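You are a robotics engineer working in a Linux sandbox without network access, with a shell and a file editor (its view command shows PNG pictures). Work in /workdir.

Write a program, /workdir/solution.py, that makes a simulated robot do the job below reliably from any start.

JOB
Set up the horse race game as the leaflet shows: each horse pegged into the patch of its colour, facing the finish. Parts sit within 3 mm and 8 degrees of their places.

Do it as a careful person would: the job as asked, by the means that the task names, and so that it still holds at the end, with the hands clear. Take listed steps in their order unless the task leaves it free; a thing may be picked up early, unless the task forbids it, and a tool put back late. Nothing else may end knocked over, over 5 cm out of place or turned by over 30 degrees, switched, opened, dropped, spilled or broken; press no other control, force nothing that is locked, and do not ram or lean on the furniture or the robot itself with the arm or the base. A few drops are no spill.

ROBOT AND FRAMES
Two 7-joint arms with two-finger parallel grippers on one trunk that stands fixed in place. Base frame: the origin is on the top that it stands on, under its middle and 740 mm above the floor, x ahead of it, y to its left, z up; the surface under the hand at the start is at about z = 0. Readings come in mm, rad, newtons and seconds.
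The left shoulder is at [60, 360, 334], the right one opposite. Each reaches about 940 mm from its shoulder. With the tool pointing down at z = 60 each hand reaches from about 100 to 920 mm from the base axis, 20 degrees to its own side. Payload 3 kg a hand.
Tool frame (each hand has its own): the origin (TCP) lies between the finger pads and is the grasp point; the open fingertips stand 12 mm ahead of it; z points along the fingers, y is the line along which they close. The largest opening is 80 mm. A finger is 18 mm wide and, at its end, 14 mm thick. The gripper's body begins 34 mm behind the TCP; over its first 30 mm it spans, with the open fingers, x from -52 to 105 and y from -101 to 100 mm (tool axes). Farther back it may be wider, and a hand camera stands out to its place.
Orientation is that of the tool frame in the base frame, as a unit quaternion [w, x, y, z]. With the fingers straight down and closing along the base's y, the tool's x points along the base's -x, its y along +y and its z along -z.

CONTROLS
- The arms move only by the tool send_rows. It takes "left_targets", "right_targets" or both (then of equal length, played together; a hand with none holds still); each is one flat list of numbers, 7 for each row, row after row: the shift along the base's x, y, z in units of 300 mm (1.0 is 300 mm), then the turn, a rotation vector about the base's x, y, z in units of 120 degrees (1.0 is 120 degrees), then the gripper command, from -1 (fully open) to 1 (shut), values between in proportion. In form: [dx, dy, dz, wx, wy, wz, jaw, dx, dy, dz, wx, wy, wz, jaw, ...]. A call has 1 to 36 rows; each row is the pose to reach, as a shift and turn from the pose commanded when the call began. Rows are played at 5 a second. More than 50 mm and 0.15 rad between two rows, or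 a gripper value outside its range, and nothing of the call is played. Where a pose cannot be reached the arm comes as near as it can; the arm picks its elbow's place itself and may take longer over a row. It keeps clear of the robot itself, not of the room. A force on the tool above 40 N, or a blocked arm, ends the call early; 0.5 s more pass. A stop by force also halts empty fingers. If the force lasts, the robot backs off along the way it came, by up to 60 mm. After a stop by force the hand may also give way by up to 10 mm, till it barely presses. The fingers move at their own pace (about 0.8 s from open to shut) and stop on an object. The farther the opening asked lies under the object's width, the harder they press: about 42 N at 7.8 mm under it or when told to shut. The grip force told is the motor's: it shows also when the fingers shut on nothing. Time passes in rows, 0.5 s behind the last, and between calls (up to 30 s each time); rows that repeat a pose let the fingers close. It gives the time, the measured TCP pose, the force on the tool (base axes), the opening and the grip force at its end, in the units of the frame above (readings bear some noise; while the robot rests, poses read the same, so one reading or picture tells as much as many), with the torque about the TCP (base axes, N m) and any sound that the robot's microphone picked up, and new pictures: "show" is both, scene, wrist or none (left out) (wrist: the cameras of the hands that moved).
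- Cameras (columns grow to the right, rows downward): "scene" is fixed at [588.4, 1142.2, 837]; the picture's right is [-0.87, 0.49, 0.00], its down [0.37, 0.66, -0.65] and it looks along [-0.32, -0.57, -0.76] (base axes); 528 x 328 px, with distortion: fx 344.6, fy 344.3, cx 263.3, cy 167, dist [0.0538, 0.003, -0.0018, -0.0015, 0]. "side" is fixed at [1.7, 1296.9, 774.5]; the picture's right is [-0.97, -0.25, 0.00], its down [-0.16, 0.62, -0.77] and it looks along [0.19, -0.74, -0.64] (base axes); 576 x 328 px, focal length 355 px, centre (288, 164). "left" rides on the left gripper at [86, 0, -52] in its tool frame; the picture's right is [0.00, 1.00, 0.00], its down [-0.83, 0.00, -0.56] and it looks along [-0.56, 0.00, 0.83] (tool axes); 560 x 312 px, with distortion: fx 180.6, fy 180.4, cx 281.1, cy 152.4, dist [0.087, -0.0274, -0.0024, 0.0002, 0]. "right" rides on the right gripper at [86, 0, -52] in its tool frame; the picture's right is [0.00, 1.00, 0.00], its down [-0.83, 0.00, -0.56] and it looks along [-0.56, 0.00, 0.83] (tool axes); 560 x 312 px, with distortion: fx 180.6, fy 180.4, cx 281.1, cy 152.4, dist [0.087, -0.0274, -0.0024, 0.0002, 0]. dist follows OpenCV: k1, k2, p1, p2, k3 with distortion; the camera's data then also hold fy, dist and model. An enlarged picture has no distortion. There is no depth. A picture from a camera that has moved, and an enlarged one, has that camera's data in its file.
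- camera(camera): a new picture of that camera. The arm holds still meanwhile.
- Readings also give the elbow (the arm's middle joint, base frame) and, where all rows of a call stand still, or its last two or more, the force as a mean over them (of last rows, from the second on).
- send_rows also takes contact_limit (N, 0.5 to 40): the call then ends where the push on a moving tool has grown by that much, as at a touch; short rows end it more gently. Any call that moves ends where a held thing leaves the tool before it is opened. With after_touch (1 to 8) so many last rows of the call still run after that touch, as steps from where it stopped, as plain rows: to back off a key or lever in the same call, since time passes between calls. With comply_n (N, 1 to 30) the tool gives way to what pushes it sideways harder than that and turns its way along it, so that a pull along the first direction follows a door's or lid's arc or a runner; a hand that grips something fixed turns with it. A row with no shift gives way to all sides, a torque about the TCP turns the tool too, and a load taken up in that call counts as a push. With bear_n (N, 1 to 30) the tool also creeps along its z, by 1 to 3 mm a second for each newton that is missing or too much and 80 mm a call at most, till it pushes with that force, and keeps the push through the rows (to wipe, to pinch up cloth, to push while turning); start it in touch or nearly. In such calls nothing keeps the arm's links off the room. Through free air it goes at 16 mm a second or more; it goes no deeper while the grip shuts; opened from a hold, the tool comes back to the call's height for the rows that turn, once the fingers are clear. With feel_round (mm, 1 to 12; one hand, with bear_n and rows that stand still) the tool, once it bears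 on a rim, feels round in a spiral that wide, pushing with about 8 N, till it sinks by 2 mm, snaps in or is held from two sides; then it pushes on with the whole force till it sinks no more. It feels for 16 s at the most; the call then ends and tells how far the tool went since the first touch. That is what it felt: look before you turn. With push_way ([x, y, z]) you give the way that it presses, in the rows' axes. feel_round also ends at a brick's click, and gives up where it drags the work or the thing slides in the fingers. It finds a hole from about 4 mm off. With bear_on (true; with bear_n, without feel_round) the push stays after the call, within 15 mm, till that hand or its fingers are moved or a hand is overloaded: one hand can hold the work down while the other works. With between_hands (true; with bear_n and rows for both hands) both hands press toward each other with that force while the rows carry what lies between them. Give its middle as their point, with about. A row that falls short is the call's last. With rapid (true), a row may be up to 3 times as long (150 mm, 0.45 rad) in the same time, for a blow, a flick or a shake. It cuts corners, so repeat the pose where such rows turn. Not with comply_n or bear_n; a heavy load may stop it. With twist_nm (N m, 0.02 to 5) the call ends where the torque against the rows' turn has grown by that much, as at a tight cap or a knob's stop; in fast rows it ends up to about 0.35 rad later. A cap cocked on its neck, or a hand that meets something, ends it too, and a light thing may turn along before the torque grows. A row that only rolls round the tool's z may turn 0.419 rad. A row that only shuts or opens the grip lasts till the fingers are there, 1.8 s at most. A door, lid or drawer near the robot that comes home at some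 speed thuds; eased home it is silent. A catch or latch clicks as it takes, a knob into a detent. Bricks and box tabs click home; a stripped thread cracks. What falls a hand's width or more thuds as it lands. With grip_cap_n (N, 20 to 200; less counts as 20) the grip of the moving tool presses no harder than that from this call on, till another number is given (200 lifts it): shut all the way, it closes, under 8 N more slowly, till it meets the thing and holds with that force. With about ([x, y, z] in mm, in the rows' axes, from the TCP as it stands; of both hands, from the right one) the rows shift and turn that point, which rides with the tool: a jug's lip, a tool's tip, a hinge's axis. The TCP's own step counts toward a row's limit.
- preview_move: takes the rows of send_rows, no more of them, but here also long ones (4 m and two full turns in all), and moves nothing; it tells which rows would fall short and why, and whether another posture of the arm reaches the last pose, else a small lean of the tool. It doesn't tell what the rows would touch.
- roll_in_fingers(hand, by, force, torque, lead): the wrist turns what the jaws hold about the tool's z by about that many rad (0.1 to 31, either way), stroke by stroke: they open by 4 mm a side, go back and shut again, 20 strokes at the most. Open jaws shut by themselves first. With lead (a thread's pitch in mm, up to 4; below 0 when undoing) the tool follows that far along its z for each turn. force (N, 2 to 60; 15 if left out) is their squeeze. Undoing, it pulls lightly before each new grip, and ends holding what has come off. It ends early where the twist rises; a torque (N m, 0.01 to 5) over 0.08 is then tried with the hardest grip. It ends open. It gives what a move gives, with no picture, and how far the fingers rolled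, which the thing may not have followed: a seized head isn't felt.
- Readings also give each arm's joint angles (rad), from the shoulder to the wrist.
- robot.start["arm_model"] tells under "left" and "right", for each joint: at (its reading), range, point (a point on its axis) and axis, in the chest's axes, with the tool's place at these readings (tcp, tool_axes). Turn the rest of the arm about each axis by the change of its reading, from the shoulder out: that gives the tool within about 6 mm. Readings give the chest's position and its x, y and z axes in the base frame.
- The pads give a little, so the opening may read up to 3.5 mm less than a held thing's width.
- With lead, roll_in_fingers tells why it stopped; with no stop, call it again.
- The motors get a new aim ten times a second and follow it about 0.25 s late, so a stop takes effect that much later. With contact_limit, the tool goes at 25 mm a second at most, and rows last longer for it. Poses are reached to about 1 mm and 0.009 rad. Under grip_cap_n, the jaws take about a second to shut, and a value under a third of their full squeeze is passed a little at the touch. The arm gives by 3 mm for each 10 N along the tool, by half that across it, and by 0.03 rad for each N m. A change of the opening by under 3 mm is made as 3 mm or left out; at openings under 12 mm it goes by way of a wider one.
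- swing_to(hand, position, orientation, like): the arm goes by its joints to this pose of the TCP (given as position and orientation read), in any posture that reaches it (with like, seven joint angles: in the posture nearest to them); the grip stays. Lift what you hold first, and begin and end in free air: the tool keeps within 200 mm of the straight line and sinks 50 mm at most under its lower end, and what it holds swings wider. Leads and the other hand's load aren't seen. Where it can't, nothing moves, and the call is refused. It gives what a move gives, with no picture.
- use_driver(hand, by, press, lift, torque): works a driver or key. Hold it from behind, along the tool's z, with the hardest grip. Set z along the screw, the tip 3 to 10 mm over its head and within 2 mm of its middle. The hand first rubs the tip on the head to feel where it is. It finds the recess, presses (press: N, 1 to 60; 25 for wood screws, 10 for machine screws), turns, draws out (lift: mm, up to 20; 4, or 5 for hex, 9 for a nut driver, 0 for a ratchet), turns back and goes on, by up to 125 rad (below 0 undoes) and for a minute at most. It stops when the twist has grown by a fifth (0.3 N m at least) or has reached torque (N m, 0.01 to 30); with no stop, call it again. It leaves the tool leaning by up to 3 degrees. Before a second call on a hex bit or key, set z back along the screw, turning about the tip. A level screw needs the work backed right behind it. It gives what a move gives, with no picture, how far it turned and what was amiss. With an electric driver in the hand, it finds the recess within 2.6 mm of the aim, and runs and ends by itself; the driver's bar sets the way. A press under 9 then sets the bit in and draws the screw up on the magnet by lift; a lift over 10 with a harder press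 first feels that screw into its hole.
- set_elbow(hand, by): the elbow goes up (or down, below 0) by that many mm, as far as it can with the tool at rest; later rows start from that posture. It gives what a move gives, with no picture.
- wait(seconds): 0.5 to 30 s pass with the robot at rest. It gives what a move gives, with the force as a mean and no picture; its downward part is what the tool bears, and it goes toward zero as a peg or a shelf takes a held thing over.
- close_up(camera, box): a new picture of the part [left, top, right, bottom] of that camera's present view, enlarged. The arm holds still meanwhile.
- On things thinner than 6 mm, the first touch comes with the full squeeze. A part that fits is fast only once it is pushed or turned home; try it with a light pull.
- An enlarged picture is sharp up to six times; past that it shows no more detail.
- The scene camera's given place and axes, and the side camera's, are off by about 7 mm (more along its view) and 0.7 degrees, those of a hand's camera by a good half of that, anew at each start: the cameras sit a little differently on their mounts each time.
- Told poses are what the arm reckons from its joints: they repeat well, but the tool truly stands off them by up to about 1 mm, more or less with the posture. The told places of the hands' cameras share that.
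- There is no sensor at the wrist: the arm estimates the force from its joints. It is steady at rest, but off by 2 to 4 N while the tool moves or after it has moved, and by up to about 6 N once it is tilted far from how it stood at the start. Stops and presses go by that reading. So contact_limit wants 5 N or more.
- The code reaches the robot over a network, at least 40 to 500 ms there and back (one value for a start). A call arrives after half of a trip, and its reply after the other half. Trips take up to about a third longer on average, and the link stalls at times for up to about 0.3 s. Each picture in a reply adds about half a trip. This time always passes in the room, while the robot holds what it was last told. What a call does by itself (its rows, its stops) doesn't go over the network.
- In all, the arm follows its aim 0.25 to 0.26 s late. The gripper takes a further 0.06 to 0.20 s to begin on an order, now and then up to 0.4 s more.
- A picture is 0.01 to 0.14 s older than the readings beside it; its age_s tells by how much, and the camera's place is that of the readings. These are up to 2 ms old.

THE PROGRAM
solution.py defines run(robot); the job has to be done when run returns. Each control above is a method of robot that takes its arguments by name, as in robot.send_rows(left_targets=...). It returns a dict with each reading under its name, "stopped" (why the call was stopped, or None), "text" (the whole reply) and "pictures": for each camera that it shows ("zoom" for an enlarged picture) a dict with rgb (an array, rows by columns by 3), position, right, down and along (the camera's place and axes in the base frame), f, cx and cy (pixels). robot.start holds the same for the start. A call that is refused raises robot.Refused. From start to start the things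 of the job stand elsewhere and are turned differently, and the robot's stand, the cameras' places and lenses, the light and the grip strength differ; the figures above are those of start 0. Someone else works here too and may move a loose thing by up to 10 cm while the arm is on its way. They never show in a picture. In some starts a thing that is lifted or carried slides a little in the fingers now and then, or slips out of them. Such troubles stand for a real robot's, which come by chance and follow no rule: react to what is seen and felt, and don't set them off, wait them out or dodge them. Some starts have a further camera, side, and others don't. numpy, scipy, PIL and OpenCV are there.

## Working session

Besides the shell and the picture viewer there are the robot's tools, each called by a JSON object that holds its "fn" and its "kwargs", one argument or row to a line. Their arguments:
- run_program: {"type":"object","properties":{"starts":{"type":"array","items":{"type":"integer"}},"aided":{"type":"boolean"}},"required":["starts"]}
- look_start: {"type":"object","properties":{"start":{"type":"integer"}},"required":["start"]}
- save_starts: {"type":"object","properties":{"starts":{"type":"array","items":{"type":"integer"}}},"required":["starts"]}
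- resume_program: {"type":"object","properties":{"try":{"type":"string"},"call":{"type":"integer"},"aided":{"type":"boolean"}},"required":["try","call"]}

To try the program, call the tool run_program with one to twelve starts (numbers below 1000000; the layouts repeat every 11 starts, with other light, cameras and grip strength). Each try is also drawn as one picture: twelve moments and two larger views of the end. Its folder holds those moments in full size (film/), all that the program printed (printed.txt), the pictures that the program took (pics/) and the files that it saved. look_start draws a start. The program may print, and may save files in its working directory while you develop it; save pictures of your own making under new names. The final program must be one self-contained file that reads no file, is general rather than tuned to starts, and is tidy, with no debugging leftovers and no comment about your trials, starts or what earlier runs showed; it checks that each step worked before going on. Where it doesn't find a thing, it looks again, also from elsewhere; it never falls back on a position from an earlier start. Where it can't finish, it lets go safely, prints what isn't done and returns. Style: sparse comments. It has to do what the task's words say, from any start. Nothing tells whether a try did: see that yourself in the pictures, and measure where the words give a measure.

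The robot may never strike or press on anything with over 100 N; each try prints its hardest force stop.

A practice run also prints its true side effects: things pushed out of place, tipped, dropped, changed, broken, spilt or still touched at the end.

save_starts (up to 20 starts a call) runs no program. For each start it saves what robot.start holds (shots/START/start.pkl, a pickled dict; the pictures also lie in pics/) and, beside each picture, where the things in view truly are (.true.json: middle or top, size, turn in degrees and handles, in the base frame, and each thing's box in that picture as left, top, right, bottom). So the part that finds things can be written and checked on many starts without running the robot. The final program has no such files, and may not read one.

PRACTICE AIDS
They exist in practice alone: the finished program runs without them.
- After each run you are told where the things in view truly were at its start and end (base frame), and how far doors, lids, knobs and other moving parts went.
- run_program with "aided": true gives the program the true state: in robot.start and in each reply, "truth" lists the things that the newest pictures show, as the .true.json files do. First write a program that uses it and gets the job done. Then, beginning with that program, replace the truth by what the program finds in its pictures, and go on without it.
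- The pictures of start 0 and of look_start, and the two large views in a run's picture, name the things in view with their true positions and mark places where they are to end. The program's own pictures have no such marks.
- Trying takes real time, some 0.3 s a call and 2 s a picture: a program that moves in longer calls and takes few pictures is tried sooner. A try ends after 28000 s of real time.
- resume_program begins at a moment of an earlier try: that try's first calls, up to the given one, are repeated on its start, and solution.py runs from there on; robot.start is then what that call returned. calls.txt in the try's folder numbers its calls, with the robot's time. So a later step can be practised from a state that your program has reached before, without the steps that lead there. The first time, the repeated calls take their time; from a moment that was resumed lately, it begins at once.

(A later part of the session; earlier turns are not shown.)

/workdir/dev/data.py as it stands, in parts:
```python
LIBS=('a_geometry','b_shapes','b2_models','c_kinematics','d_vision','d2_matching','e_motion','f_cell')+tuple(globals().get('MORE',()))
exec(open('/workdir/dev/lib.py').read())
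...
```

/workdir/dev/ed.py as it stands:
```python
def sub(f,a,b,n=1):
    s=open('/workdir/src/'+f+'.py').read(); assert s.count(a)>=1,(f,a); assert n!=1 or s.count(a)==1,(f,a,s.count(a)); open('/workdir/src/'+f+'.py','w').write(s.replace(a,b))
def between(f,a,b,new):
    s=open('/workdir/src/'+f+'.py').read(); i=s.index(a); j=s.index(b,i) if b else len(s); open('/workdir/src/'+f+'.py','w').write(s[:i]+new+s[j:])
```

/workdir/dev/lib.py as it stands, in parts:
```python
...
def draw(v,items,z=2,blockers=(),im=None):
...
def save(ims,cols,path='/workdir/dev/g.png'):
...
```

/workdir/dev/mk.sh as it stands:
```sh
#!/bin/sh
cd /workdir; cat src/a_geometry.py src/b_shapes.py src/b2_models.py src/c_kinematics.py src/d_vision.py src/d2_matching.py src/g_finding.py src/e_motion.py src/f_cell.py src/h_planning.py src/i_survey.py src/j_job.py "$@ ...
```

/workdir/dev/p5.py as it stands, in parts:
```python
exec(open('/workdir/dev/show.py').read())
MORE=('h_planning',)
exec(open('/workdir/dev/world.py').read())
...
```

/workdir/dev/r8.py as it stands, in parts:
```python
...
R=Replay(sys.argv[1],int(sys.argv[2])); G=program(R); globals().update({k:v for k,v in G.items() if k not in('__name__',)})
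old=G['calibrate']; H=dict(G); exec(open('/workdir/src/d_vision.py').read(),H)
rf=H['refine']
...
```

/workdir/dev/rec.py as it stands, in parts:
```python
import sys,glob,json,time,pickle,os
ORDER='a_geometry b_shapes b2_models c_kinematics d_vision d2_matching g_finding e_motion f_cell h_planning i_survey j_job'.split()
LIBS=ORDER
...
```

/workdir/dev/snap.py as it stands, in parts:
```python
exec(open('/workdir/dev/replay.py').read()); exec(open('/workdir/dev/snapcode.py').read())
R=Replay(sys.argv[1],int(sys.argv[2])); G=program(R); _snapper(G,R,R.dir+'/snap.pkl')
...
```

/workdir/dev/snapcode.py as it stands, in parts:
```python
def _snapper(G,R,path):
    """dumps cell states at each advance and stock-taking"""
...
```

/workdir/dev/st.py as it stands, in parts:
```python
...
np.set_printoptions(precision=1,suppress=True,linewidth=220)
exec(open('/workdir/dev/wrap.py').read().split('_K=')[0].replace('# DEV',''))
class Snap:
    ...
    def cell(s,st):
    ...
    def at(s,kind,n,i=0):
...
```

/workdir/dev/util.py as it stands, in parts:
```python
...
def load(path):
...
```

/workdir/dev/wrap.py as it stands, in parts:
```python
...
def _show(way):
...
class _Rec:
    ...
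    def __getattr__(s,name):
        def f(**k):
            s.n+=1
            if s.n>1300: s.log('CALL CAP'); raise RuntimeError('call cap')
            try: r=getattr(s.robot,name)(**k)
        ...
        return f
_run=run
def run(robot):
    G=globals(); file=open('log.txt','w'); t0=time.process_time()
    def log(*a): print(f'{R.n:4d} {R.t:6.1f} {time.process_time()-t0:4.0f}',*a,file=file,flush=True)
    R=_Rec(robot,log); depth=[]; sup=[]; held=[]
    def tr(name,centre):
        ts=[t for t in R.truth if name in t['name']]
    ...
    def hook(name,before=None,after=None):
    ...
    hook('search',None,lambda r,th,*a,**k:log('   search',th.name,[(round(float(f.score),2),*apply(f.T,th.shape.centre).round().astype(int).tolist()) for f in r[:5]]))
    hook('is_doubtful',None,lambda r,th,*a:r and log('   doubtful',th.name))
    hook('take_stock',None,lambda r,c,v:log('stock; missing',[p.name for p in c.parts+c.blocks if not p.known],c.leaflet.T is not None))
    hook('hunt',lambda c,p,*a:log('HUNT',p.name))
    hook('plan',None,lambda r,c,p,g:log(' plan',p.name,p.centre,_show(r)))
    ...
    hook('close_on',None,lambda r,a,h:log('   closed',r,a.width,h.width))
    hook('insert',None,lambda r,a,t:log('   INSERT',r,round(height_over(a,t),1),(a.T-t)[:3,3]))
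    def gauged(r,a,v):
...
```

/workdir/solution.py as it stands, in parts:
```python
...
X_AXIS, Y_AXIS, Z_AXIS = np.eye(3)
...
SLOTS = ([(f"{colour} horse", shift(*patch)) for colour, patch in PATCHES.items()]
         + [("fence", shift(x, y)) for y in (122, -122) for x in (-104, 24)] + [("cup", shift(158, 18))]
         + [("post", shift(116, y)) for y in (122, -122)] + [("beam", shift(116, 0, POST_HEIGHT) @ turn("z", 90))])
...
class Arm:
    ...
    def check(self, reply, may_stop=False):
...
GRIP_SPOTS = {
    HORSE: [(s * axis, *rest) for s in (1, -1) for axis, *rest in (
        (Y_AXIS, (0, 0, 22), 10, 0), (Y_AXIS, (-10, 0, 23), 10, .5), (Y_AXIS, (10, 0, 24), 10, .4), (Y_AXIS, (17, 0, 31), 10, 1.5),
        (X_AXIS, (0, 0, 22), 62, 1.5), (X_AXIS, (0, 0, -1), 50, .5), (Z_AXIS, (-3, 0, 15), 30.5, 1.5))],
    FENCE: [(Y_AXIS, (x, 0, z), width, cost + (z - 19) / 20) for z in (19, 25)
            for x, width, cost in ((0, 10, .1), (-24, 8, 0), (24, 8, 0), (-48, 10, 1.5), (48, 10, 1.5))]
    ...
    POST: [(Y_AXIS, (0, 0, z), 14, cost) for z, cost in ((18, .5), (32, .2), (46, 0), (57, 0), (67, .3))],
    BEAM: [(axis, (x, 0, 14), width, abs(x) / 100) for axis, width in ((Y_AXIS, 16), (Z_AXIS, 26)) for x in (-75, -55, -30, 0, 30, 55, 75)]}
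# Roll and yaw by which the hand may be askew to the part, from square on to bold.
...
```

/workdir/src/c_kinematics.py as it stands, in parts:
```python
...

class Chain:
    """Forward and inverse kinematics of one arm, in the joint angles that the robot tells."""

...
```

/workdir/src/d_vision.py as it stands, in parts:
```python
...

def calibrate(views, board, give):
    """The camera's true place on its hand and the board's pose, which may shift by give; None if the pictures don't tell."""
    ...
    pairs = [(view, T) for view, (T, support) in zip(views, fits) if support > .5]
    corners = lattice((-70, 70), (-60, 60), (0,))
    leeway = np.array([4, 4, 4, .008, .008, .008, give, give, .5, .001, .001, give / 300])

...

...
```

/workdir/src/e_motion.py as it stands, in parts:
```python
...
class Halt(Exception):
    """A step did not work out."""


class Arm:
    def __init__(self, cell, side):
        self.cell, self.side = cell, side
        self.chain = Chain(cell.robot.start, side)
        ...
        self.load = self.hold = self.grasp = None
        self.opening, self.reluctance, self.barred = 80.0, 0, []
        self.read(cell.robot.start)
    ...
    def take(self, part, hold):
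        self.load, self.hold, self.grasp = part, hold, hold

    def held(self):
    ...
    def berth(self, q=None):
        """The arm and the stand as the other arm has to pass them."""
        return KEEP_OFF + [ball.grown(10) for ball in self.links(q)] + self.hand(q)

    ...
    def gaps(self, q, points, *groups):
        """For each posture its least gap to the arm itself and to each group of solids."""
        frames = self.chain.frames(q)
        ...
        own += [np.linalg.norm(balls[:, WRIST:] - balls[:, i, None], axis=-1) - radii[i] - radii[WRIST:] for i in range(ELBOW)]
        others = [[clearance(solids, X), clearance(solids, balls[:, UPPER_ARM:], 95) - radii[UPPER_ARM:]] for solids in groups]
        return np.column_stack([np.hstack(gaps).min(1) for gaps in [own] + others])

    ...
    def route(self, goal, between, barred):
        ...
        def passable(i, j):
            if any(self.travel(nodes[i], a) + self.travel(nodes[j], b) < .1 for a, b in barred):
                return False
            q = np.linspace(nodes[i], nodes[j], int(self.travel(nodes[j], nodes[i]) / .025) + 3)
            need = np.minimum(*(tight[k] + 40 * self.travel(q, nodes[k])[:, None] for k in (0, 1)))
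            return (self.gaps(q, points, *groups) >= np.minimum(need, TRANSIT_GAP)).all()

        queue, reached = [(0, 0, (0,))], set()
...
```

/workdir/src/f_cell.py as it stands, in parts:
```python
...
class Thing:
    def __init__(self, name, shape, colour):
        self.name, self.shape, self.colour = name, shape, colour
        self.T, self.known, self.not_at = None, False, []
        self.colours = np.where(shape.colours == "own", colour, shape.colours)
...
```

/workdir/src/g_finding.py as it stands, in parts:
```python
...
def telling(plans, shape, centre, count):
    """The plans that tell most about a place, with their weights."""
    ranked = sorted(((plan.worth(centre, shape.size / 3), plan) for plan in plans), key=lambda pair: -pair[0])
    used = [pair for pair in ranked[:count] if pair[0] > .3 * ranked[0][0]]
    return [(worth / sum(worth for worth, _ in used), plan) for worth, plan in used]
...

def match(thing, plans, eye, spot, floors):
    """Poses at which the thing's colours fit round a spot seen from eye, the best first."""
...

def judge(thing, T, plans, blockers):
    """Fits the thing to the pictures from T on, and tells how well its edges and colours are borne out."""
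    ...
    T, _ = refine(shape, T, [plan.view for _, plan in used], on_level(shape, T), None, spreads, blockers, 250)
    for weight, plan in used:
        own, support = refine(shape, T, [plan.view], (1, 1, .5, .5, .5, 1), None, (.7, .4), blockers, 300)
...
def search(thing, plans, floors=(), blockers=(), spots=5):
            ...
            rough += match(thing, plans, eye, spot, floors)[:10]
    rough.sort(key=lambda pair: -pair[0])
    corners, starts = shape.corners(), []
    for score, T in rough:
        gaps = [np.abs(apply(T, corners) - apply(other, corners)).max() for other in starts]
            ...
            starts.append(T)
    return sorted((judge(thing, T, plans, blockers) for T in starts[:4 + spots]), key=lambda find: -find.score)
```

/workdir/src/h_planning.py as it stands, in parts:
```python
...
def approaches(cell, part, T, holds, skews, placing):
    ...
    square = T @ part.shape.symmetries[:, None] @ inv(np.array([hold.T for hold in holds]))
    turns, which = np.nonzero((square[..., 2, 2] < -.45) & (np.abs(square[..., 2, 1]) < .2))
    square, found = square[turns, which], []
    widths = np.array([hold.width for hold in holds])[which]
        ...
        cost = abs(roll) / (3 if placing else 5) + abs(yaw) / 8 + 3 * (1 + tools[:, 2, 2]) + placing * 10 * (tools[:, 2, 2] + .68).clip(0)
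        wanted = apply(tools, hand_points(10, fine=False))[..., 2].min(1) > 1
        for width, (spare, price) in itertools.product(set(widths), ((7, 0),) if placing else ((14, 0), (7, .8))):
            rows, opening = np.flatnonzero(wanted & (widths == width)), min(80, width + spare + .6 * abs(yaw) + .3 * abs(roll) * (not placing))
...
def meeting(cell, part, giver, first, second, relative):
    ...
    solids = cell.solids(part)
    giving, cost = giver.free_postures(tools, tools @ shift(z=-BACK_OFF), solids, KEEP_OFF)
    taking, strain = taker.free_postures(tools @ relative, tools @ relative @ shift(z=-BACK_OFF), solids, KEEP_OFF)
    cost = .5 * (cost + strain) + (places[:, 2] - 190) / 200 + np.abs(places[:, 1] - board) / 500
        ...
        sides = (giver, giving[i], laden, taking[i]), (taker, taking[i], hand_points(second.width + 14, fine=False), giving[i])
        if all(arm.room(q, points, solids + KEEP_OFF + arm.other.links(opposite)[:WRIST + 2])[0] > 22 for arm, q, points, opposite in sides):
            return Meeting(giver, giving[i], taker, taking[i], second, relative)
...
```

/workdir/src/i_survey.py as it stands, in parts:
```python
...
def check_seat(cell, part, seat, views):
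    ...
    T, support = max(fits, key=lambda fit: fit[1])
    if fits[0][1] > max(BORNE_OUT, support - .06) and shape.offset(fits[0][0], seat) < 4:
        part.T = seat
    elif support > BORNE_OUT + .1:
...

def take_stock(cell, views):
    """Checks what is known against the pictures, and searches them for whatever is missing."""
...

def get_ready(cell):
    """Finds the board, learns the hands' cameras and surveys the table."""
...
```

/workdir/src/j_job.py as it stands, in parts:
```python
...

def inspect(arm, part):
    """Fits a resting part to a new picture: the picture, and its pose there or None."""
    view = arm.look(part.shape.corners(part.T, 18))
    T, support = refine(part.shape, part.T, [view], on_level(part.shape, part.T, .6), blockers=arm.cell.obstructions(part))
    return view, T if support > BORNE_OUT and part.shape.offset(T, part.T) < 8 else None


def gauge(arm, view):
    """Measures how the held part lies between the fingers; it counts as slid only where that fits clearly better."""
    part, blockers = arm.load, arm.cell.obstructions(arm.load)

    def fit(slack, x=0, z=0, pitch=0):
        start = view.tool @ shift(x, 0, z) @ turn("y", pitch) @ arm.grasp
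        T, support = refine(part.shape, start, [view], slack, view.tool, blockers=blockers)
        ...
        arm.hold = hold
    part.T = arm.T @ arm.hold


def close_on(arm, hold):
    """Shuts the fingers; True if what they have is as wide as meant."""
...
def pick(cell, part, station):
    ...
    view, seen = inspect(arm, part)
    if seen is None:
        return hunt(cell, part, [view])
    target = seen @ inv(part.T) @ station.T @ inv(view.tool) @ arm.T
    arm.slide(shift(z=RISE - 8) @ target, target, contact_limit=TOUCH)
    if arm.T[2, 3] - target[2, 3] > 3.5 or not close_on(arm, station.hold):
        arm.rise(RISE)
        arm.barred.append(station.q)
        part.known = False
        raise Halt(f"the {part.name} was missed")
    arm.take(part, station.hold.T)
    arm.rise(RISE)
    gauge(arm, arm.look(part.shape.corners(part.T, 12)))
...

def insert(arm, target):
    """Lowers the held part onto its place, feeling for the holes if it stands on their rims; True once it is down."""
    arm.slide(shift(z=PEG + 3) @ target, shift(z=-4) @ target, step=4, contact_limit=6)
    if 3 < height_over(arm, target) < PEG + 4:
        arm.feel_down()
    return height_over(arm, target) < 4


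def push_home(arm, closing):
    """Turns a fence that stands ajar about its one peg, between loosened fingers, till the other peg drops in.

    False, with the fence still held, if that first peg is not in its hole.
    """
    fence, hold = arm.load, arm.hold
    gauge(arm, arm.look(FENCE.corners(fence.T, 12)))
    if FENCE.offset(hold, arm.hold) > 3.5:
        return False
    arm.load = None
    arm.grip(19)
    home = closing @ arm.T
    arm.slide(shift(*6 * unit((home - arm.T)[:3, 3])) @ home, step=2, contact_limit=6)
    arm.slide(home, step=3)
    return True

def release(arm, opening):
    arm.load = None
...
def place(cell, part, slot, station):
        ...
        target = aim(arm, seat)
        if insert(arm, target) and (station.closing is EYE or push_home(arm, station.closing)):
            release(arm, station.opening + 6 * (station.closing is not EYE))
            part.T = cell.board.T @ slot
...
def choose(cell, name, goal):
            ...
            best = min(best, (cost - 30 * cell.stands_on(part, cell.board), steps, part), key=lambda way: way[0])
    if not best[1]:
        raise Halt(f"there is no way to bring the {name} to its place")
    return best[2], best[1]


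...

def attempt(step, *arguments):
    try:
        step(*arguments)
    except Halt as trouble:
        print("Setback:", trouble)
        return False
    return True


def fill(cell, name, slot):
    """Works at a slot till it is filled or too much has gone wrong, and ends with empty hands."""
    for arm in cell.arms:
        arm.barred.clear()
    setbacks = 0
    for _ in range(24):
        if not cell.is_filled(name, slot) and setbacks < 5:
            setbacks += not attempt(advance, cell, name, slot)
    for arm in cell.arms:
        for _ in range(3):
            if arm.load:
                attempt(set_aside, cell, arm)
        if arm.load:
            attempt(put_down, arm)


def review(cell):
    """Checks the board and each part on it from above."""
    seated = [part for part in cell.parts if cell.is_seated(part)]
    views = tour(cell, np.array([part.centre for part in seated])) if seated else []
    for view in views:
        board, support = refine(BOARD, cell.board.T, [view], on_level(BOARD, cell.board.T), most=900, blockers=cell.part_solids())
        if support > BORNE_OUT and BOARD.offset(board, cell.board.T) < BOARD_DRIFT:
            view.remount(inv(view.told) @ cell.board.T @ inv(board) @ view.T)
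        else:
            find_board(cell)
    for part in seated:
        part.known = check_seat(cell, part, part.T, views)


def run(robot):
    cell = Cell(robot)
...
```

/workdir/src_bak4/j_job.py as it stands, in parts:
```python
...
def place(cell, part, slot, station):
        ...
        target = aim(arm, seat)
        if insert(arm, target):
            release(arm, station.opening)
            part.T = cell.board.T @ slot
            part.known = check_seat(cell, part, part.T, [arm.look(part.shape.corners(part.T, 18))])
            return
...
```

```bash
cd /workdir; cat > /tmp/e2.py <<'EOF'
exec(open('/workdir/dev/ed.py').read())
between('d_vision','def calibrate(','    corners = lattice((-70','''def lock_on_board(view, board):
    """The board's pose as the picture has it, tried from ever farther round the given one, and its support."""
    fits = []
    for reach in (13, 26):
        if not fits or fits[0][1] < .6:
            fits += [refine(BOARD, board @ shift(*offset), [view], [30] * 6, spreads=(6, 4, 2.5, 1.5, .8, .4, .4), most=900)
                     for offset in lattice(*[span(-reach, reach, 13)] * 2)]
            fits.sort(key=lambda fit: -fit[1])
    return fits[0]


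def calibrate(views, board, give):
    """The camera's true place on its hand and the board's pose, which may shift by give; None if the pictures don't tell."""
    fits = [(view, *lock_on_board(view, board)) for view in views]
    pairs = [(view, T) for view, T, support in fits if support > .5]
''')
between('g_finding','def match(','def judge(','''def rate(thing, T, used, reach):
    """The best place within reach of T over the level, by the thing's colours and outline."""
    step = used[0][1].step
    cells = int(reach / step)
    scores = sum(weight * np.tensordot([.5, 1.2], plan.scores(thing, T, cells), 1) for weight, plan in used)
    best = np.array(np.unravel_index(scores.argmax(), scores.shape))
    return Find(scores.max(), shift(*(best - cells) * step) @ T)


def ranked(finds):
    return sorted(finds, key=lambda find: -find.score)


def distinct(shape, finds, gap, count):
    """The best finds that lie this far from each other."""
    kept = []
    for find in ranked(finds):
        if len(kept) < count and all(shape.offset(find.T, other.T) > gap for other in kept):
            kept.append(find)
    return kept


def match(thing, plans, eye, spot, floors):
    """Poses at which the thing's colours fit round a spot seen from eye, the best first."""
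    shape, centre = thing.shape, np.append(spot, PLAN_LEVEL)
    used, found = telling(plans, shape, centre, 2), []
    heights = {round(box.centre[2] + box.extent[2]) for box in floors if box.distance(centre) < .6 * shape.size}
    for T in resting_poses(shape, [0] + sorted(heights)[-1:]) if used else ():
        rise = (apply(T, shape.centre)[2] - PLAN_LEVEL) / (eye[2] - PLAN_LEVEL)
        found.append(rate(thing, shift(*spot + (eye[:2] - spot) * rise) @ T, used, max(20, .2 * shape.size)))
    return [find for find in ranked(found)[:40] if not floors or is_borne(shape, find.T, floors)]


def headroom(shape, T, floors):
    """How far a thing at T can sink before it meets the table or a floor."""
    X = apply(T, shape.hull)
    tops = [(floor.distance(X * [1, 1, 0] + Z_AXIS) < 0) * 2 * floor.half[2] for floor in floors]
    return (X[:, 2] - np.max(tops + [0 * X[:, 2]], 0)).min()


def tumble(thing, centre, plans, floors):
    """Poses at any tilt at which the thing's colours fit round a place, as of one that fell and leans on something."""
    shape, rng = thing.shape, np.random.default_rng(0)
    used, middle = telling(plans, shape, centre, 3), shift(*-shape.centre)
    levers = np.linalg.norm(np.cross(np.eye(3), shape.hi - shape.lo), axis=1) / 2
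    finds = []
    for R in Rotation.random(1200, random_state=rng).as_matrix():
        T = pose(R, centre) @ middle
        if np.ptp(apply(T, shape.hull)[:, 2]) < 105:
            finds.append(rate(thing, shift(z=-headroom(shape, T, floors)) @ T, used, max(20, .2 * shape.size)))
    for spread in (8, 6, 4, 3, 2, 1.5):
        finds = distinct(shape, finds, 1.5 * spread, 8)
        for T, jolt in itertools.product([find.T for find in finds], spread * rng.normal(size=(20, 4))):
            T = shift(z=.6 * jolt[3]) @ T @ inv(middle) @ twist(np.r_[0, 0, 0, jolt[:3] / levers]) @ middle
            finds.append(rate(thing, shift(z=max(0, -PEG - headroom(shape, T, floors))) @ T, used, 4 + 2 * spread))
    return distinct(shape, finds, 5, 6)


''')
between('g_finding','def judge(','    for weight, plan in used:','''def judge(thing, T, plans, blockers, give=.02):
    """Fits the thing to the pictures from T on, and tells how well its edges and colours are borne out."""
    shape, edges, colours = thing.shape, 0, 0
    used = telling(plans, shape, apply(T, shape.centre), 3)
    spreads = [spread for spread in (6, 4, 2.5, 1.5, .8) if spread <= 1.5 * plans[0].step]
    T, _ = refine(shape, T, [plan.view for _, plan in used], on_level(shape, T, give), None, spreads, blockers, 250)
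''')
sub('g_finding','''    rough.sort(key=lambda pair: -pair[0])
    corners, starts = shape.corners(), []
''','''    rough, corners, starts = ranked(rough), shape.corners(), []
''')
sub('g_finding','''    return sorted((judge(thing, T, plans, blockers) for T in starts[:4 + spots]), key=lambda find: -find.score)''',
'''    return ranked(judge(thing, T, plans, blockers) for T in starts[:4 + spots])''')
sub('g_finding','''    ranked = sorted(((plan.worth(centre, shape.size / 3), plan) for plan in plans), key=lambda pair: -pair[0])
    used = [pair for pair in ranked[:count] if pair[0] > .3 * ranked[0][0]]''','''    pairs = sorted(((plan.worth(centre, shape.size / 3), plan) for plan in plans), key=lambda pair: -pair[0])
    used = [pair for pair in pairs[:count] if pair[0] > .3 * pairs[0][0]]''')
EOF
python3 /tmp/e2.py; cat > dev/s3.py <<'EOF'
exec(open('/workdir/dev/st.py').read())
S=Snap('023_start3'); print([(e[0][0],e[1]['n']) for e in S.steps if e[0]=='stock'])
ims=[]
for n,name in ((113,'blue horse'),(147,'blue horse'),(193,'blue horse'),(750,'beam'),(762,'beam'),(780,'post')):
    c,views=S.at('stock',n); part=[p for p in c.parts if p.name==name and not p.known][0]
    y, floors, sheet = c.board.centre[1], c.floors(), c.leaflet.solids()[:1]
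    known=[c.board]+[p for p in c.parts if p.known]
    plans = [Plan(view, (-60, y - 560), (720, y + 620), 2, sheet, known) for view in views]
    f=search(part,plans,floors,floors+sheet,4)
    if not f: print(n,'nothing'); continue
    C=apply(f[0].T,part.shape.centre); t0=time.time()
    r=tumble(part,C,plans,floors); t1=time.time()
    js=[judge(part,x.T,plans,floors+sheet,12) for x in r]
    print(n,name,len(views),'plain',round(f[0].score,2),C,round(t1-t0),[(t['centre'],t['tilt']) for t in c.truth if name in t['name']])
    for x,j in zip(r,js): print('    ',round(x.score,2),round(j.score,2),apply(j.T,part.shape.centre),round(angle(j.T[:3,2],Z_AXIS)),round(headroom(part.shape,j.T,floors),1))
    j=ranked(js)[0]
    for w,pl in telling(plans,part.shape,C,2):
        v=pl.view; im=draw(v,[(part.shape,j.T)],2); u=(2*v.project(C)).astype(int); h=int(part.shape.size*1.6*v.f/np.linalg.norm(C-v.eye))
        ims.append(cv2.resize(im[max(0,u[1]-h):u[1]+h,max(0,u[0]-h):u[0]+h],(380,380)))
save(ims,4)
EOF
python3 dev/s3.py
```

```text
[('s', 78), ('s', 113), ('s', 147), ('s', 193), ('s', 223), ('s', 267), ('s', 304), ('s', 348), ('s', 378), ('s', 422), ('s', 460), ('s', 750), ('s', 762), ('s', 772)]
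113 blue horse 1 plain 0.53 [426.5  82.3  35.6] 4 [([420.0, 90.0, 51.0], 82)]
     0.83 0.88 [420.2  88.6  47.6] 82 -5.8
     0.83 0.91 [420.4  90.1  49.8] 82 -3.6
     0.83 0.55 [422.8 101.8  56.9] 95 1.9
     0.81 0.9 [420.4  89.9  49.6] 82 -3.9
     0.81 0.53 [422.7  98.3  52.1] 94 -2.8
     0.78 0.9 [420.3  89.3  48.8] 82 -4.6
147 blue horse 6 plain 0.38 [426.4  74.5  35.7] 13 [([420.0, 90.0, 51.0], 82)]
     0.72 0.78 [421.   88.9  51.2] 80 -2.3
     0.69 0.67 [422.6  88.5  51.5] 79 -2.0
     0.68 0.72 [420.6  89.   50.9] 79 -2.6
     0.66 0.67 [422.7  88.9  51.2] 80 -2.4
     0.64 0.52 [426.4  89.5  49.5] 81 -4.2
     0.6 0.83 [421.3  88.4  51.9] 80 -1.5
193 blue horse 13 plain 0.35 [425.2  90.6  35.7] 14 [([420.0, 90.0, 51.0], 82)]
     0.81 0.98 [420.3  90.2  50.5] 82 -2.9
     0.77 0.98 [420.3  90.2  50.5] 82 -2.9
     0.69 0.98 [420.3  90.2  50.5] 82 -2.9
     0.68 0.98 [420.3  90.2  50.5] 82 -2.9
     0.67 0.98 [420.3  90.2  50.5] 82 -2.9
     0.66 0.98 [420.3  90.2  50.5] 82 -2.9
750 beam 1 plain 0.69 [ 338.  -104.7   34. ] 6 [([295.0, -81.0, 88.0], 24)]
     1.29 1.18 [300.1 -84.8  79.7] 23 -5.8
     1.23 1.18 [300.2 -84.8  79.6] 23 -5.8
     1.19 0.79 [294.8 -84.9  82.4] 22 -1.7
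     1.19 1.18 [300.4 -85.   79.2] 23 -6.1
     1.18 1.09 [302.  -82.7  81.7] 20 0.6
     1.17 1.17 [300.7 -85.3  78.6] 22 -6.5
762 beam 2 plain 1.16 [ 274.1 -118.    29. ] 12 [([273.0, -118.0, 30.0], 90)]
     1.15 1.19 [ 274.2 -118.    28.3] 88 -2.2
     1.12 1.19 [ 274.2 -118.    28.3] 88 -2.3
     1.12 1.18 [ 274.2 -118.    28.4] 90 -1.8
     1.11 1.19 [ 274.2 -118.    28.3] 87 -2.4
     1.09 1.19 [ 274.1 -118.    28.4] 89 -2.1
     1.09 1.19 [ 274.2 -118.2   28.1] 87 -2.7Traceback (most recent call last):
  File "/workdir/dev/s3.py", line 5, in <module>
    c,views=S.at('stock',n); part=[p for p in c.parts if p.name==name and not p.known][0]
            ~~~~^^^^^^^^^^^
  File "<string>", line 23, in at
IndexError: list index out of range
```

View /workdir/dev/g.png

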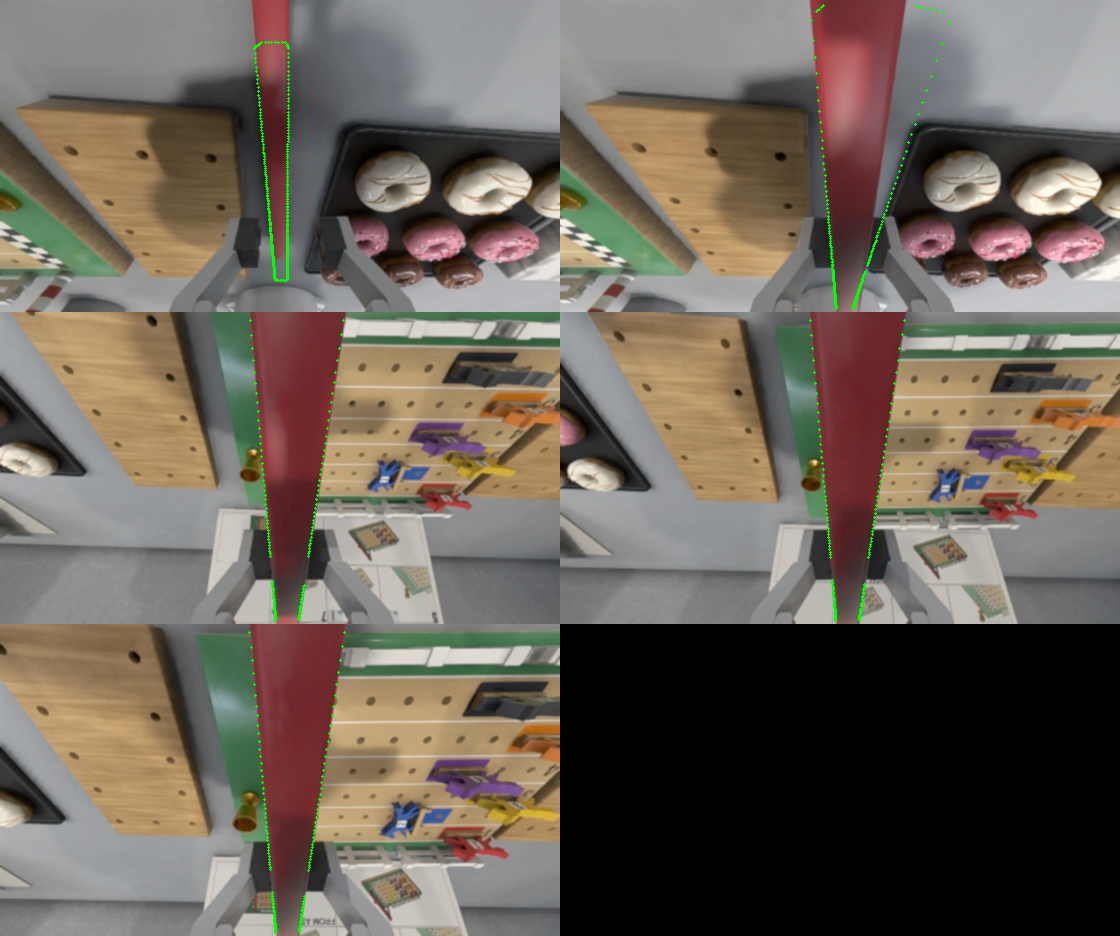

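```bash
cd /workdir; cat > /tmp/e3.py <<'EOF'
exec(open('/workdir/dev/ed.py').read())
# finding
sub('g_finding','''    levers = np.linalg.norm(np.cross(np.eye(3), shape.hi - shape.lo), axis=1) / 2
    finds = []
    for R in Rotation.random(1200, random_state=rng).as_matrix():
        T = pose(R, centre) @ middle
        if np.ptp(apply(T, shape.hull)[:, 2]) < 105:
            finds.append(rate(thing, shift(z=-headroom(shape, T, floors)) @ T, used, max(20, .2 * shape.size)))
''','''    levers = np.linalg.norm(np.cross(np.eye(3), shape.hi - shape.lo), axis=1) / 2
    finds = []
    for R in Rotation.random(1200, random_state=rng).as_matrix() if used else ():
        T, ray = pose(R, centre) @ middle, used[0][1].view.eye - centre
        if np.ptp(apply(T, shape.hull)[:, 2]) < 105:
            T = shift(*-headroom(shape, T, floors) * ray / ray[2]) @ T
            finds.append(rate(thing, T, used, max(20, .2 * shape.size)))
''')
sub('f_cell','self.T, self.known, self.not_at = None, False, []','self.T, self.known, self.rivals, self.not_at, self.doubts = None, False, [], [], 0')
between('i_survey','def take_stock(','def get_ready(','''def unclaimed(part, finds, known):
    """Those finds that are not some known part, with less credit for unlikely ones, the best first."""
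    taken, kept = [solid for other in known for solid in other.solids()], []
    for score, T in finds:
        refuted = any(np.linalg.norm(apply(T, part.shape.centre) - spot) < 15 for spot in part.not_at)
        on_rims = T[2, 2] > .99 and T[2, 3] > BLOCK_HEIGHT + PEG / 2
        if (clearance(taken, apply(T, part.shape.hull)) < 0).mean() < .1:
            kept.append(Find(score - .2 * refuted - .04 * on_rims, T))
    return ranked(kept)


def tumbled_finds(part, seeds, plans, floors, blockers):
    poses = [find.T for seed in distinct(part.shape, seeds, part.shape.size, 2)
             for find in tumble(part, apply(seed.T, part.shape.centre), plans, floors)]
    return [Find(score - .1, T) for score, T in (judge(part, T, plans, blockers, 12) for T in poses)]


def take_stock(cell, views):
    """Checks what is known against the pictures, and searches them for whatever is missing."""
    find_fixtures(cell, views)
    y, floors, sheet = cell.board.centre[1], cell.floors(), cell.leaflet.solids()[:1]
    known, searched = [cell.board], {}
    plans = [Plan(view, (-60, y - 560), (720, y + 620), 2, sheet, known) for view in views]
    for part in cell.parts:
        if part.known and not cell.holder(part) and not cell.is_seated(part):
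            part.known = not is_doubtful(part, plans, floors + sheet)
    for name, slot in cell.unfilled() if cell.surveyed else ():
        lost = [part for part in cell.parts if part.name == name and not part.known]
        if lost and not any(part.known and part.shape.offset(part.T, cell.board.T @ slot) < 15 for part in cell.parts):
            lost[0].known = check_seat(cell, lost[0], cell.board.T @ slot, views)
    known += [part for part in cell.parts if part.known]
    for part in [part for part in cell.parts[::-1] if not part.known]:
        if part.name not in searched:
            spots = {FENCE: 20, POST: 8}.get(part.shape, 10 if part.colour == "black" else 4)
            searched[part.name] = search(part, plans, floors, floors + sheet, spots)
        finds = unclaimed(part, searched[part.name], known[1:])
        if cell.surveyed and finds and finds[0].score < .9:
            finds = ranked(finds + unclaimed(part, tumbled_finds(part, finds, plans, floors, floors + sheet), known[1:]))
        if finds and finds[0].score > SURE:
            near = [find for find in finds if find.score > finds[0].score - .15 and part.shape.offset(find.T, finds[0].T) < 70]
            part.T, *part.rivals = [find.T for find in distinct(part.shape, near, 6, 4)]
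            part.known = True
            known.append(part)


def hunt(cell, part, views=()):
    """Looks for a part, first from two sides round its last place, then all over the table and from other sides."""
    last, rounds = part.T, [[table_spots(cell)]] * 2
    if last is not None:
        rounds.insert(0, [spots_round(cell, part.centre, reach) for reach in (125, 90)])
    part.T, part.known = None, False
    for regions in rounds:
        for spots in regions:
            views = [*tour(cell, spots, views), *views]
        take_stock(cell, views)
        if part.known:
            return
        if last is not None:
            part.not_at.append(apply(last, part.shape.centre))
    raise Lost(f"the {part.name} was not found")


''')
sub('i_survey','shape.offset(fits[0][0], seat) < 4:\n        part.T = seat','shape.offset(fits[0][0], seat) < 4 + shape.size / 100:\n        part.T = seat')
sub('i_survey','''    else:
        return False
    return True
''','''    else:
        return False
    part.rivals = []
    return True
''')
# motion
sub('e_motion','''    """A step did not work out."""
''','''    """A step did not work out."""


class Lost(Halt):
    """A part is nowhere to be seen."""
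''')
sub('e_motion','''        """The arm and the stand as the other arm has to pass them."""
        return KEEP_OFF + [ball.grown(10)''','''        """The arm and the stand as the other arm has to pass them."""
        return STAND + [ball.grown(10)''')
sub('e_motion','''        """For each posture its least gap to the arm itself and to each group of solids."""''',
'''        """For each posture its least gap to the arm itself, to what the robot keeps off, and to each group of solids."""''')
sub('e_motion','''        others = [[clearance(solids, X), clearance(solids, balls[:, UPPER_ARM:], 95) - radii[UPPER_ARM:]] for solids in groups]
''','''        others = [[clearance(solids, X[:, :count]), clearance(solids, balls[:, UPPER_ARM:], 95) - radii[UPPER_ARM:]]
                  for solids, count in [(KEEP_OFF, HAND_COUNT)] + [(solids, None) for solids in groups]]
''')
sub('c_kinematics','''class Chain:''','''HAND_COUNT = len(hand_points(80, fine=False))


class Chain:''')
sub('e_motion','''        self.load, self.hold, self.grasp = part, hold, hold
''','''        self.load, self.hold, self.grasp, part.rivals = part, hold, hold, []
''')
sub('h_planning','''solids, KEEP_OFF)
    taking''','''solids, [])
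    taking''')
sub('h_planning','''shift(z=-BACK_OFF), solids, KEEP_OFF)''','''shift(z=-BACK_OFF), solids, [])''')
sub('h_planning','solids + KEEP_OFF + arm.other.links','solids + STAND + arm.other.links')
sub('h_planning','''    turns, which = np.nonzero((square[..., 2, 2] < -.45) & (np.abs(square[..., 2, 1]) < .2))
''','''    slant = np.abs(square[..., 2, 1])
    turns, which = np.nonzero((square[..., 2, 2] < -.45) & (slant < np.clip(slant.min(0) + .05, .2, .2 if placing else .72)))
''')
sub('h_planning','''        wanted = apply(tools, hand_points(10, fine=False))[..., 2].min(1) > 1
''','''        cost += 8 * (np.abs(square[:, 2, 1]) - .2).clip(0)
        wanted = apply(tools, hand_points(10, fine=False))[..., 2].min(1) > 1
''')
# job
between('j_job','def inspect(','def gauge(','''def inspect(arm, part):
    """Fits a resting part to a new picture, in each pose that it was thought to have: the picture, and its pose or None."""
    shape, finds = part.shape, [Find(max(BORNE_OUT, .52 - .05 * part.doubts), None)]
    view = arm.look(shape.corners(part.T, 18))
    for guess in [part.T] + part.rivals:
        T, support = refine(shape, guess, [view], on_level(shape, guess, .6), blockers=arm.cell.obstructions(part))
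        if shape.offset(T, guess) < 8:
            finds.append(Find(support - .03 * (guess is not part.T), T))
    part.rivals = []
    return view, ranked(finds)[0].T


''')
sub('j_job','''    """Measures how the held part lies between the fingers; it counts as slid only where that fits clearly better."""''',
'''    """Measures how the held part lies between the fingers, which counts as changed only where that fits clearly better."""''')
sub('j_job','''    part.T = arm.T @ arm.hold


def close_on''','''    part.T, arm.is_gauged = arm.T @ arm.hold, max(support, better) > BORNE_OUT


def close_on''')
sub('e_motion','self.opening, self.reluctance, self.barred = 80.0, 0, []','self.opening, self.reluctance, self.barred, self.is_gauged = 80.0, 0, [], False')
sub('j_job','''    if seen is None:
        return hunt(cell, part, [view])
    target = seen @ inv(part.T) @ station.T @ inv(view.tool) @ arm.T
    arm.slide(shift(z=RISE - 8) @ target, target, contact_limit=TOUCH)
''','''    if seen is None:
        part.doubts += 1
        return hunt(cell, part, [view])
    if part.shape.offset(seen, part.T) > 8:
        part.T = seen
        return
    target = seen @ inv(part.T) @ station.T @ inv(view.tool) @ arm.T
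    across = (station.T if part.shape.is_round else part.T @ inv(station.hold.T))[:3, 1]
    way_in = shift(*22 * unit(Z_AXIS - across[2] * across))
    arm.slide(shift(z=RISE - 30) @ way_in @ target, way_in @ target, target, contact_limit=TOUCH)
''')
between('j_job','def insert(','def release(','''def insert(arm, target):
    """Lowers the held part onto its place, feeling for the holes if it stands on their rims; True once it is seen there."""
    part, goal = arm.load, target @ arm.hold
    arm.slide(shift(z=PEG + 3) @ target, shift(z=-4) @ target, step=4, contact_limit=6)
    if arm.is_gauged and 3 < height_over(arm, target) < PEG + 4:
        arm.feel_down()
    if not -8 < height_over(arm, target) < 4:
        return False
    gauge(arm, arm.look(part.shape.corners(part.T, 12)))
    return part.shape.offset(part.T, goal) < 6


def push_home(arm, closing):
    """Turns a fence that stands ajar about its one peg, between loosened fingers, till the other peg drops in."""
    arm.load = None
    arm.grip(19)
    home = closing @ arm.T
    arm.slide(shift(*6 * unit((home - arm.T)[:3, 3])) @ home, step=2, contact_limit=6)
    arm.slide(home, step=3)


''')
sub('j_job','''        if insert(arm, target) and (station.closing is EYE or push_home(arm, station.closing)):
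''','''        if insert(arm, target):
            if station.closing is not EYE:
                push_home(arm, station.closing)
''')
sub('j_job','''    if not best[1]:
        raise Halt''','''    if not best[1]:
        for part in parts:
            part.known = bool(cell.holder(part))
        raise Halt''')
between('j_job','def attempt(','def run(','''def attempt(step, *arguments):
    """Takes a step, and gives the trouble that ended it, if any."""
    try:
        step(*arguments)
    except Halt as trouble:
        print("Setback:", trouble)
        return trouble
    return None


def empty_hands(cell):
    for arm in cell.arms:
        for _ in range(3):
            if arm.load:
                attempt(set_aside, cell, arm)
        if arm.load:
            attempt(put_down, arm)


def fill(cell, name, slot):
    """Works at a slot till it is filled or too much has gone wrong, starting afresh with empty hands now and then."""
    for _ in range(3):
        for arm in cell.arms:
            arm.barred.clear()
        setbacks = []
        for _ in range(24):
            if not cell.is_filled(name, slot) and len(setbacks) < 4 and Lost not in map(type, setbacks):
                setbacks += filter(None, [attempt(advance, cell, name, slot)])
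        empty_hands(cell)
        if Lost in map(type, setbacks):
            return


def review(cell):
    """Checks the board and each part on it from above, and from other sides what is left in doubt."""
    slots, views = {part: inv(cell.board.T) @ part.T for part in cell.parts if cell.is_seated(part)}, []
    for _ in range(3):
        for view in tour(cell, np.array([part.centre for part in slots]), views) if slots else ():
            board, support = refine(BOARD, cell.board.T, [view], on_level(BOARD, cell.board.T), most=900, blockers=cell.part_solids())
            if support > BORNE_OUT and BOARD.offset(board, cell.board.T) < BOARD_DRIFT:
                view.remount(inv(view.told) @ cell.board.T @ inv(board) @ view.T)
            else:
                find_board(cell)
            views.append(view)
        for part, slot in slots.items():
            part.known = check_seat(cell, part, cell.board.T @ slot, views)
        slots = {part: slot for part, slot in slots.items() if not cell.is_seated(part)}


''')
EOF
python3 /tmp/e3.py; cat > dev/s2.py <<'EOF'
exec(open('/workdir/dev/st.py').read())
S=Snap('023_start4')
for n,i in((310,0),(326,0)):
    c,name,slot=S.at('advance',n,i); part,steps=choose(c,name,c.board.T@slot); print(_show((0,steps)))
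    st=steps[-1]; a=st.arm; goal=a.moved(st.q,RISE); b=a.detours(goal); print(a.route(goal,b,[]) or a.route(goal,b+a.byways(goal),[]))
S=Snap('023_start3')
c,name,slot=S.at('advance',762,0); part=c.parts[-1]; goal=c.board.T@slot; H=holds_of(BEAM)
for b in range(3):
    t=takings(c,part,H,b); e=leavings(c,part,goal,[h for h in H if is_watchable(BEAM,h.T)],c.arms,b); print(len(t),len(e),len(approaches(c,part,part.T,H,SKEWS[b],False)))
print(part.T,[ (p.name,p.centre) for p in c.parts[-4:]])
print(_show(plan(c,part,goal)))
EOF
python3 dev/s2.py
```

```text
0.0 [l c10.6 tilt56 roll0 at[55. -0. 39.] w10+7 HINGE]
[array([-0.3,  0.2,  1.3,  2.6, -0.4,  1.8, -0.1]), array([-1.1,  0.8,  1.6,  2.9, -0.8,  1.7,  0.4])]
0.0 [r c10.6 tilt56 roll0 at[-52.  -0.  22.] w10+7 HINGE]
[array([ 0.2,  0.9,  1. ,  2.1, -0.2, -0.2, -0.8]), array([ 0.4,  1.1,  1.1,  2.1,  0.2, -0.3,  1.8])]
0 80 0
0 80 0
0 80 0
[[   0.9    0.     0.3  269.6]
 [   0.3    0.    -0.9 -105.8]
 [  -0.     1.    -0.    29. ]
 [   0.     0.     0.     1. ]] [('cup', array([ 360. , -119.1,   35.9])), ('post', array([217.6, -86.1,  58.9])), ('post', array([461.1, -70.5,  58.9])), ('beam', array([ 274.1, -118. ,   29. ]))]
NO WAY
```

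```bash
cd /workdir; cat > dev/s2.py <<'EOF'
exec(open('/workdir/dev/st.py').read())
S=Snap('023_start3')
c,name,slot=S.at('advance',762,0); part=c.parts[-1]; goal=c.board.T@slot; H=holds_of(BEAM)
print(len(H),[(h.width,inv(h.T)[:3,3].round().tolist(),(inv(h.T)[:3,2]*10).round().tolist()) for h in H if h.width==26 and abs(inv(h.T)[0,3])<9])
EOF
python3 dev/s2.py
```

```text
162 []
```

```bash
cd /workdir; cat > /tmp/e4.py <<'EOF'
exec(open('/workdir/dev/ed.py').read())
sub('h_planning','''    BEAM: [(axis, (x, 0, 14), width, abs(x) / 100) for axis, width in ((Y_AXIS, 16), (Z_AXIS, 26)) for x in (-75, -55, -30, 0, 30, 55, 75)]}''',
'''    BEAM: [(axis, (x, 0, z), width, abs(x) / 100) for axis, z, width in ((Y_AXIS, 14, 16), (Z_AXIS, 13, 26))
           for x in (-75, -55, -30, 0, 30, 55, 75)]}''')
EOF
python3 /tmp/e4.py; cat > dev/s2.py <<'EOF'
exec(open('/workdir/dev/st.py').read())
import collections
for sh in GRIP_SPOTS:
    print([(k,v) for k,v in collections.Counter((h.width) for h in holds_of(sh)).items()])
S=Snap('023_start3')
c,name,slot=S.at('advance',762,0); part=c.parts[-1]; goal=c.board.T@slot
t0=time.time(); print(_show(plan(c,part,goal)),time.time()-t0)
c,views=S.at('stock',750); take_stock(c,views); part=c.parts[-1]; print(part.centre,len(part.rivals)); t0=time.time(); print(_show(plan(c,part,goal)),time.time()-t0)
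c,views=S.at('stock',113); take_stock(c,views); part=c.parts[1]; print(part.centre,len(part.rivals)); t0=time.time(); print(_show(plan(c,part,c.board.T@SLOTS[1][1])),time.time()-t0)
c,views=S.at('stock',772); print([p.name for p in c.parts if not p.known]); take_stock(c,views); part=c.parts[-3]; print([(p.name,p.known,p.T is not None and p.centre) for p in c.parts[-3:]],[t for t in c.truth if 'post' in t['name']])
EOF
python3 dev/s2.py
cat > dev/drops.py <<'EOF'


import random
_run2=run
def run(robot):
    G=globals(); rng=random.Random(int(robot.start['pictures']['scene']['rgb'].sum())); done=set(); where=[None]
    def drop(arm,p):
        if arm.load and arm.load not in done and rng.random()<p:
            done.add(arm.load); G['LOG']('DROP',arm.load.name,where[0],arm.load.centre)
            arm.grip(min(80,arm.width+14)); arm.grip(0); arm.check({'stopped':None})
    for n in('pick','hand_over','place','insert'):
        def mk(n,f):
            def g(*a): where[0]=n; return f(*a)
            return g
        G[n]=mk(n,G[n])
    g0=G['gauge']; s0=Arm.swing
    def gauge(arm,view): drop(arm,{'pick':.15,'hand_over':.05,'place':.12,'insert':0}[where[0]]); g0(arm,view)
    def swing(arm,q): r=s0(arm,q); drop(arm,.1); return r
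    G['gauge']=gauge; Arm.swing=swing
    _run2(robot)
EOF
python3 - <<'EOF'
s=open('/workdir/dev/wrap.py').read()
s=s.replace("    R=_Rec(robot,log); depth=[]; sup=[]; held=[]\n","    R=_Rec(robot,log); depth=[]; sup=[]; held=[]; G['LOG']=log; _snapper(G,R,'snap.pkl')\n")
s=s.replace("s.n>1300","s.n>1800")
s=s.replace("    hook('is_doubtful'","    hook('tumbled_finds',None,lambda r,th,*a,**k:log('   tumbled',th.name,[(round(float(f.score),2),*apply(f.T,th.shape.centre).round().astype(int).tolist(),round(angle(f.T[:3,2],Z_AXIS))) for f in ranked(r)[:4]]))\n    hook('is_doubtful'")
s=s.replace("    hook('hunt',lambda c,p,*a:log('HUNT',p.name))","    hook('hunt',lambda c,p,*a:log('HUNT',p.name),lambda r,c,p,*a:log(' found',p.name,p.centre,f'tilt {angle(p.T[:3,2],Z_AXIS):.0f}',len(p.rivals),tr(p.name,p.centre)))")
s=s.replace("_run=run\n",open('/workdir/dev/snapcode.py').read()+"_run=run\n")
s=s.replace("log('   INSERT',r,round(height_over(a,t),1),(a.T-t)[:3,3]))","log('   INSERT',r,round(height_over(a,t),1),(a.T-t)[:3,3]))")
open('/workdir/dev/wrap.py','w').write(s)
EOF
sh dev/mk.sh dev/wrap.py dev/drops.py; python3 -c "
import solution"
```

```text
[(10, 358), (62, 138), (50, 74), (30.5, 13)]
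[(10, 233), (8, 149), (30, 58), (20, 96)]
[(25.6, 59), (22, 56)]
[(14, 247)]
[(16, 162), (26, 262)]
7.4 [l c0.3 tilt0 roll-0 at[ 0.  8. 13.] w26+14] <meet [502.  61. 343.] w16> [r c0.0 tilt0 roll0 at[-75.   0.  14.] w16+7] 4.5879950523376465
[298.8 -83.7  82. ] 2
0.8 [l c0.1 tilt8 roll1 at[-55.   0.  14.] w16+14] [l c0.2 tilt15 roll0 at[-55.   0.  14.] w16+7] 0.4475860595703125
[420.5  90.4  50.2] 0
2.7 [l c1.3 tilt52 roll-0 at[-0.  0. 22.] w10+14] [l c1.4 tilt30 roll0 at[-0.  0. 22.] w10+7] 0.45391178131103516
['post']
[('post', True, array([212.9, -81.2,  60.6])), ('post', True, array([461.1, -70.5,  58.9])), ('beam', True, array([ 274.1, -118. ,   29. ]))] [{'name': 'striped post', 'centre': [461.0, -70.0, 60.0], 'size': [18.0, 18.0, 96.0], 'yaw': 169.0, 'tilt': 0, 'foot_top_z': [12.0, 108.0]}, {'name': 'striped post', 'centre': [212.0, -81.0, 62.0], 'size': [18.0, 18.0, 96.0], 'yaw': -77.0, 'tilt': 11, 'foot_top_z': [12.0, 111.0]}]
```

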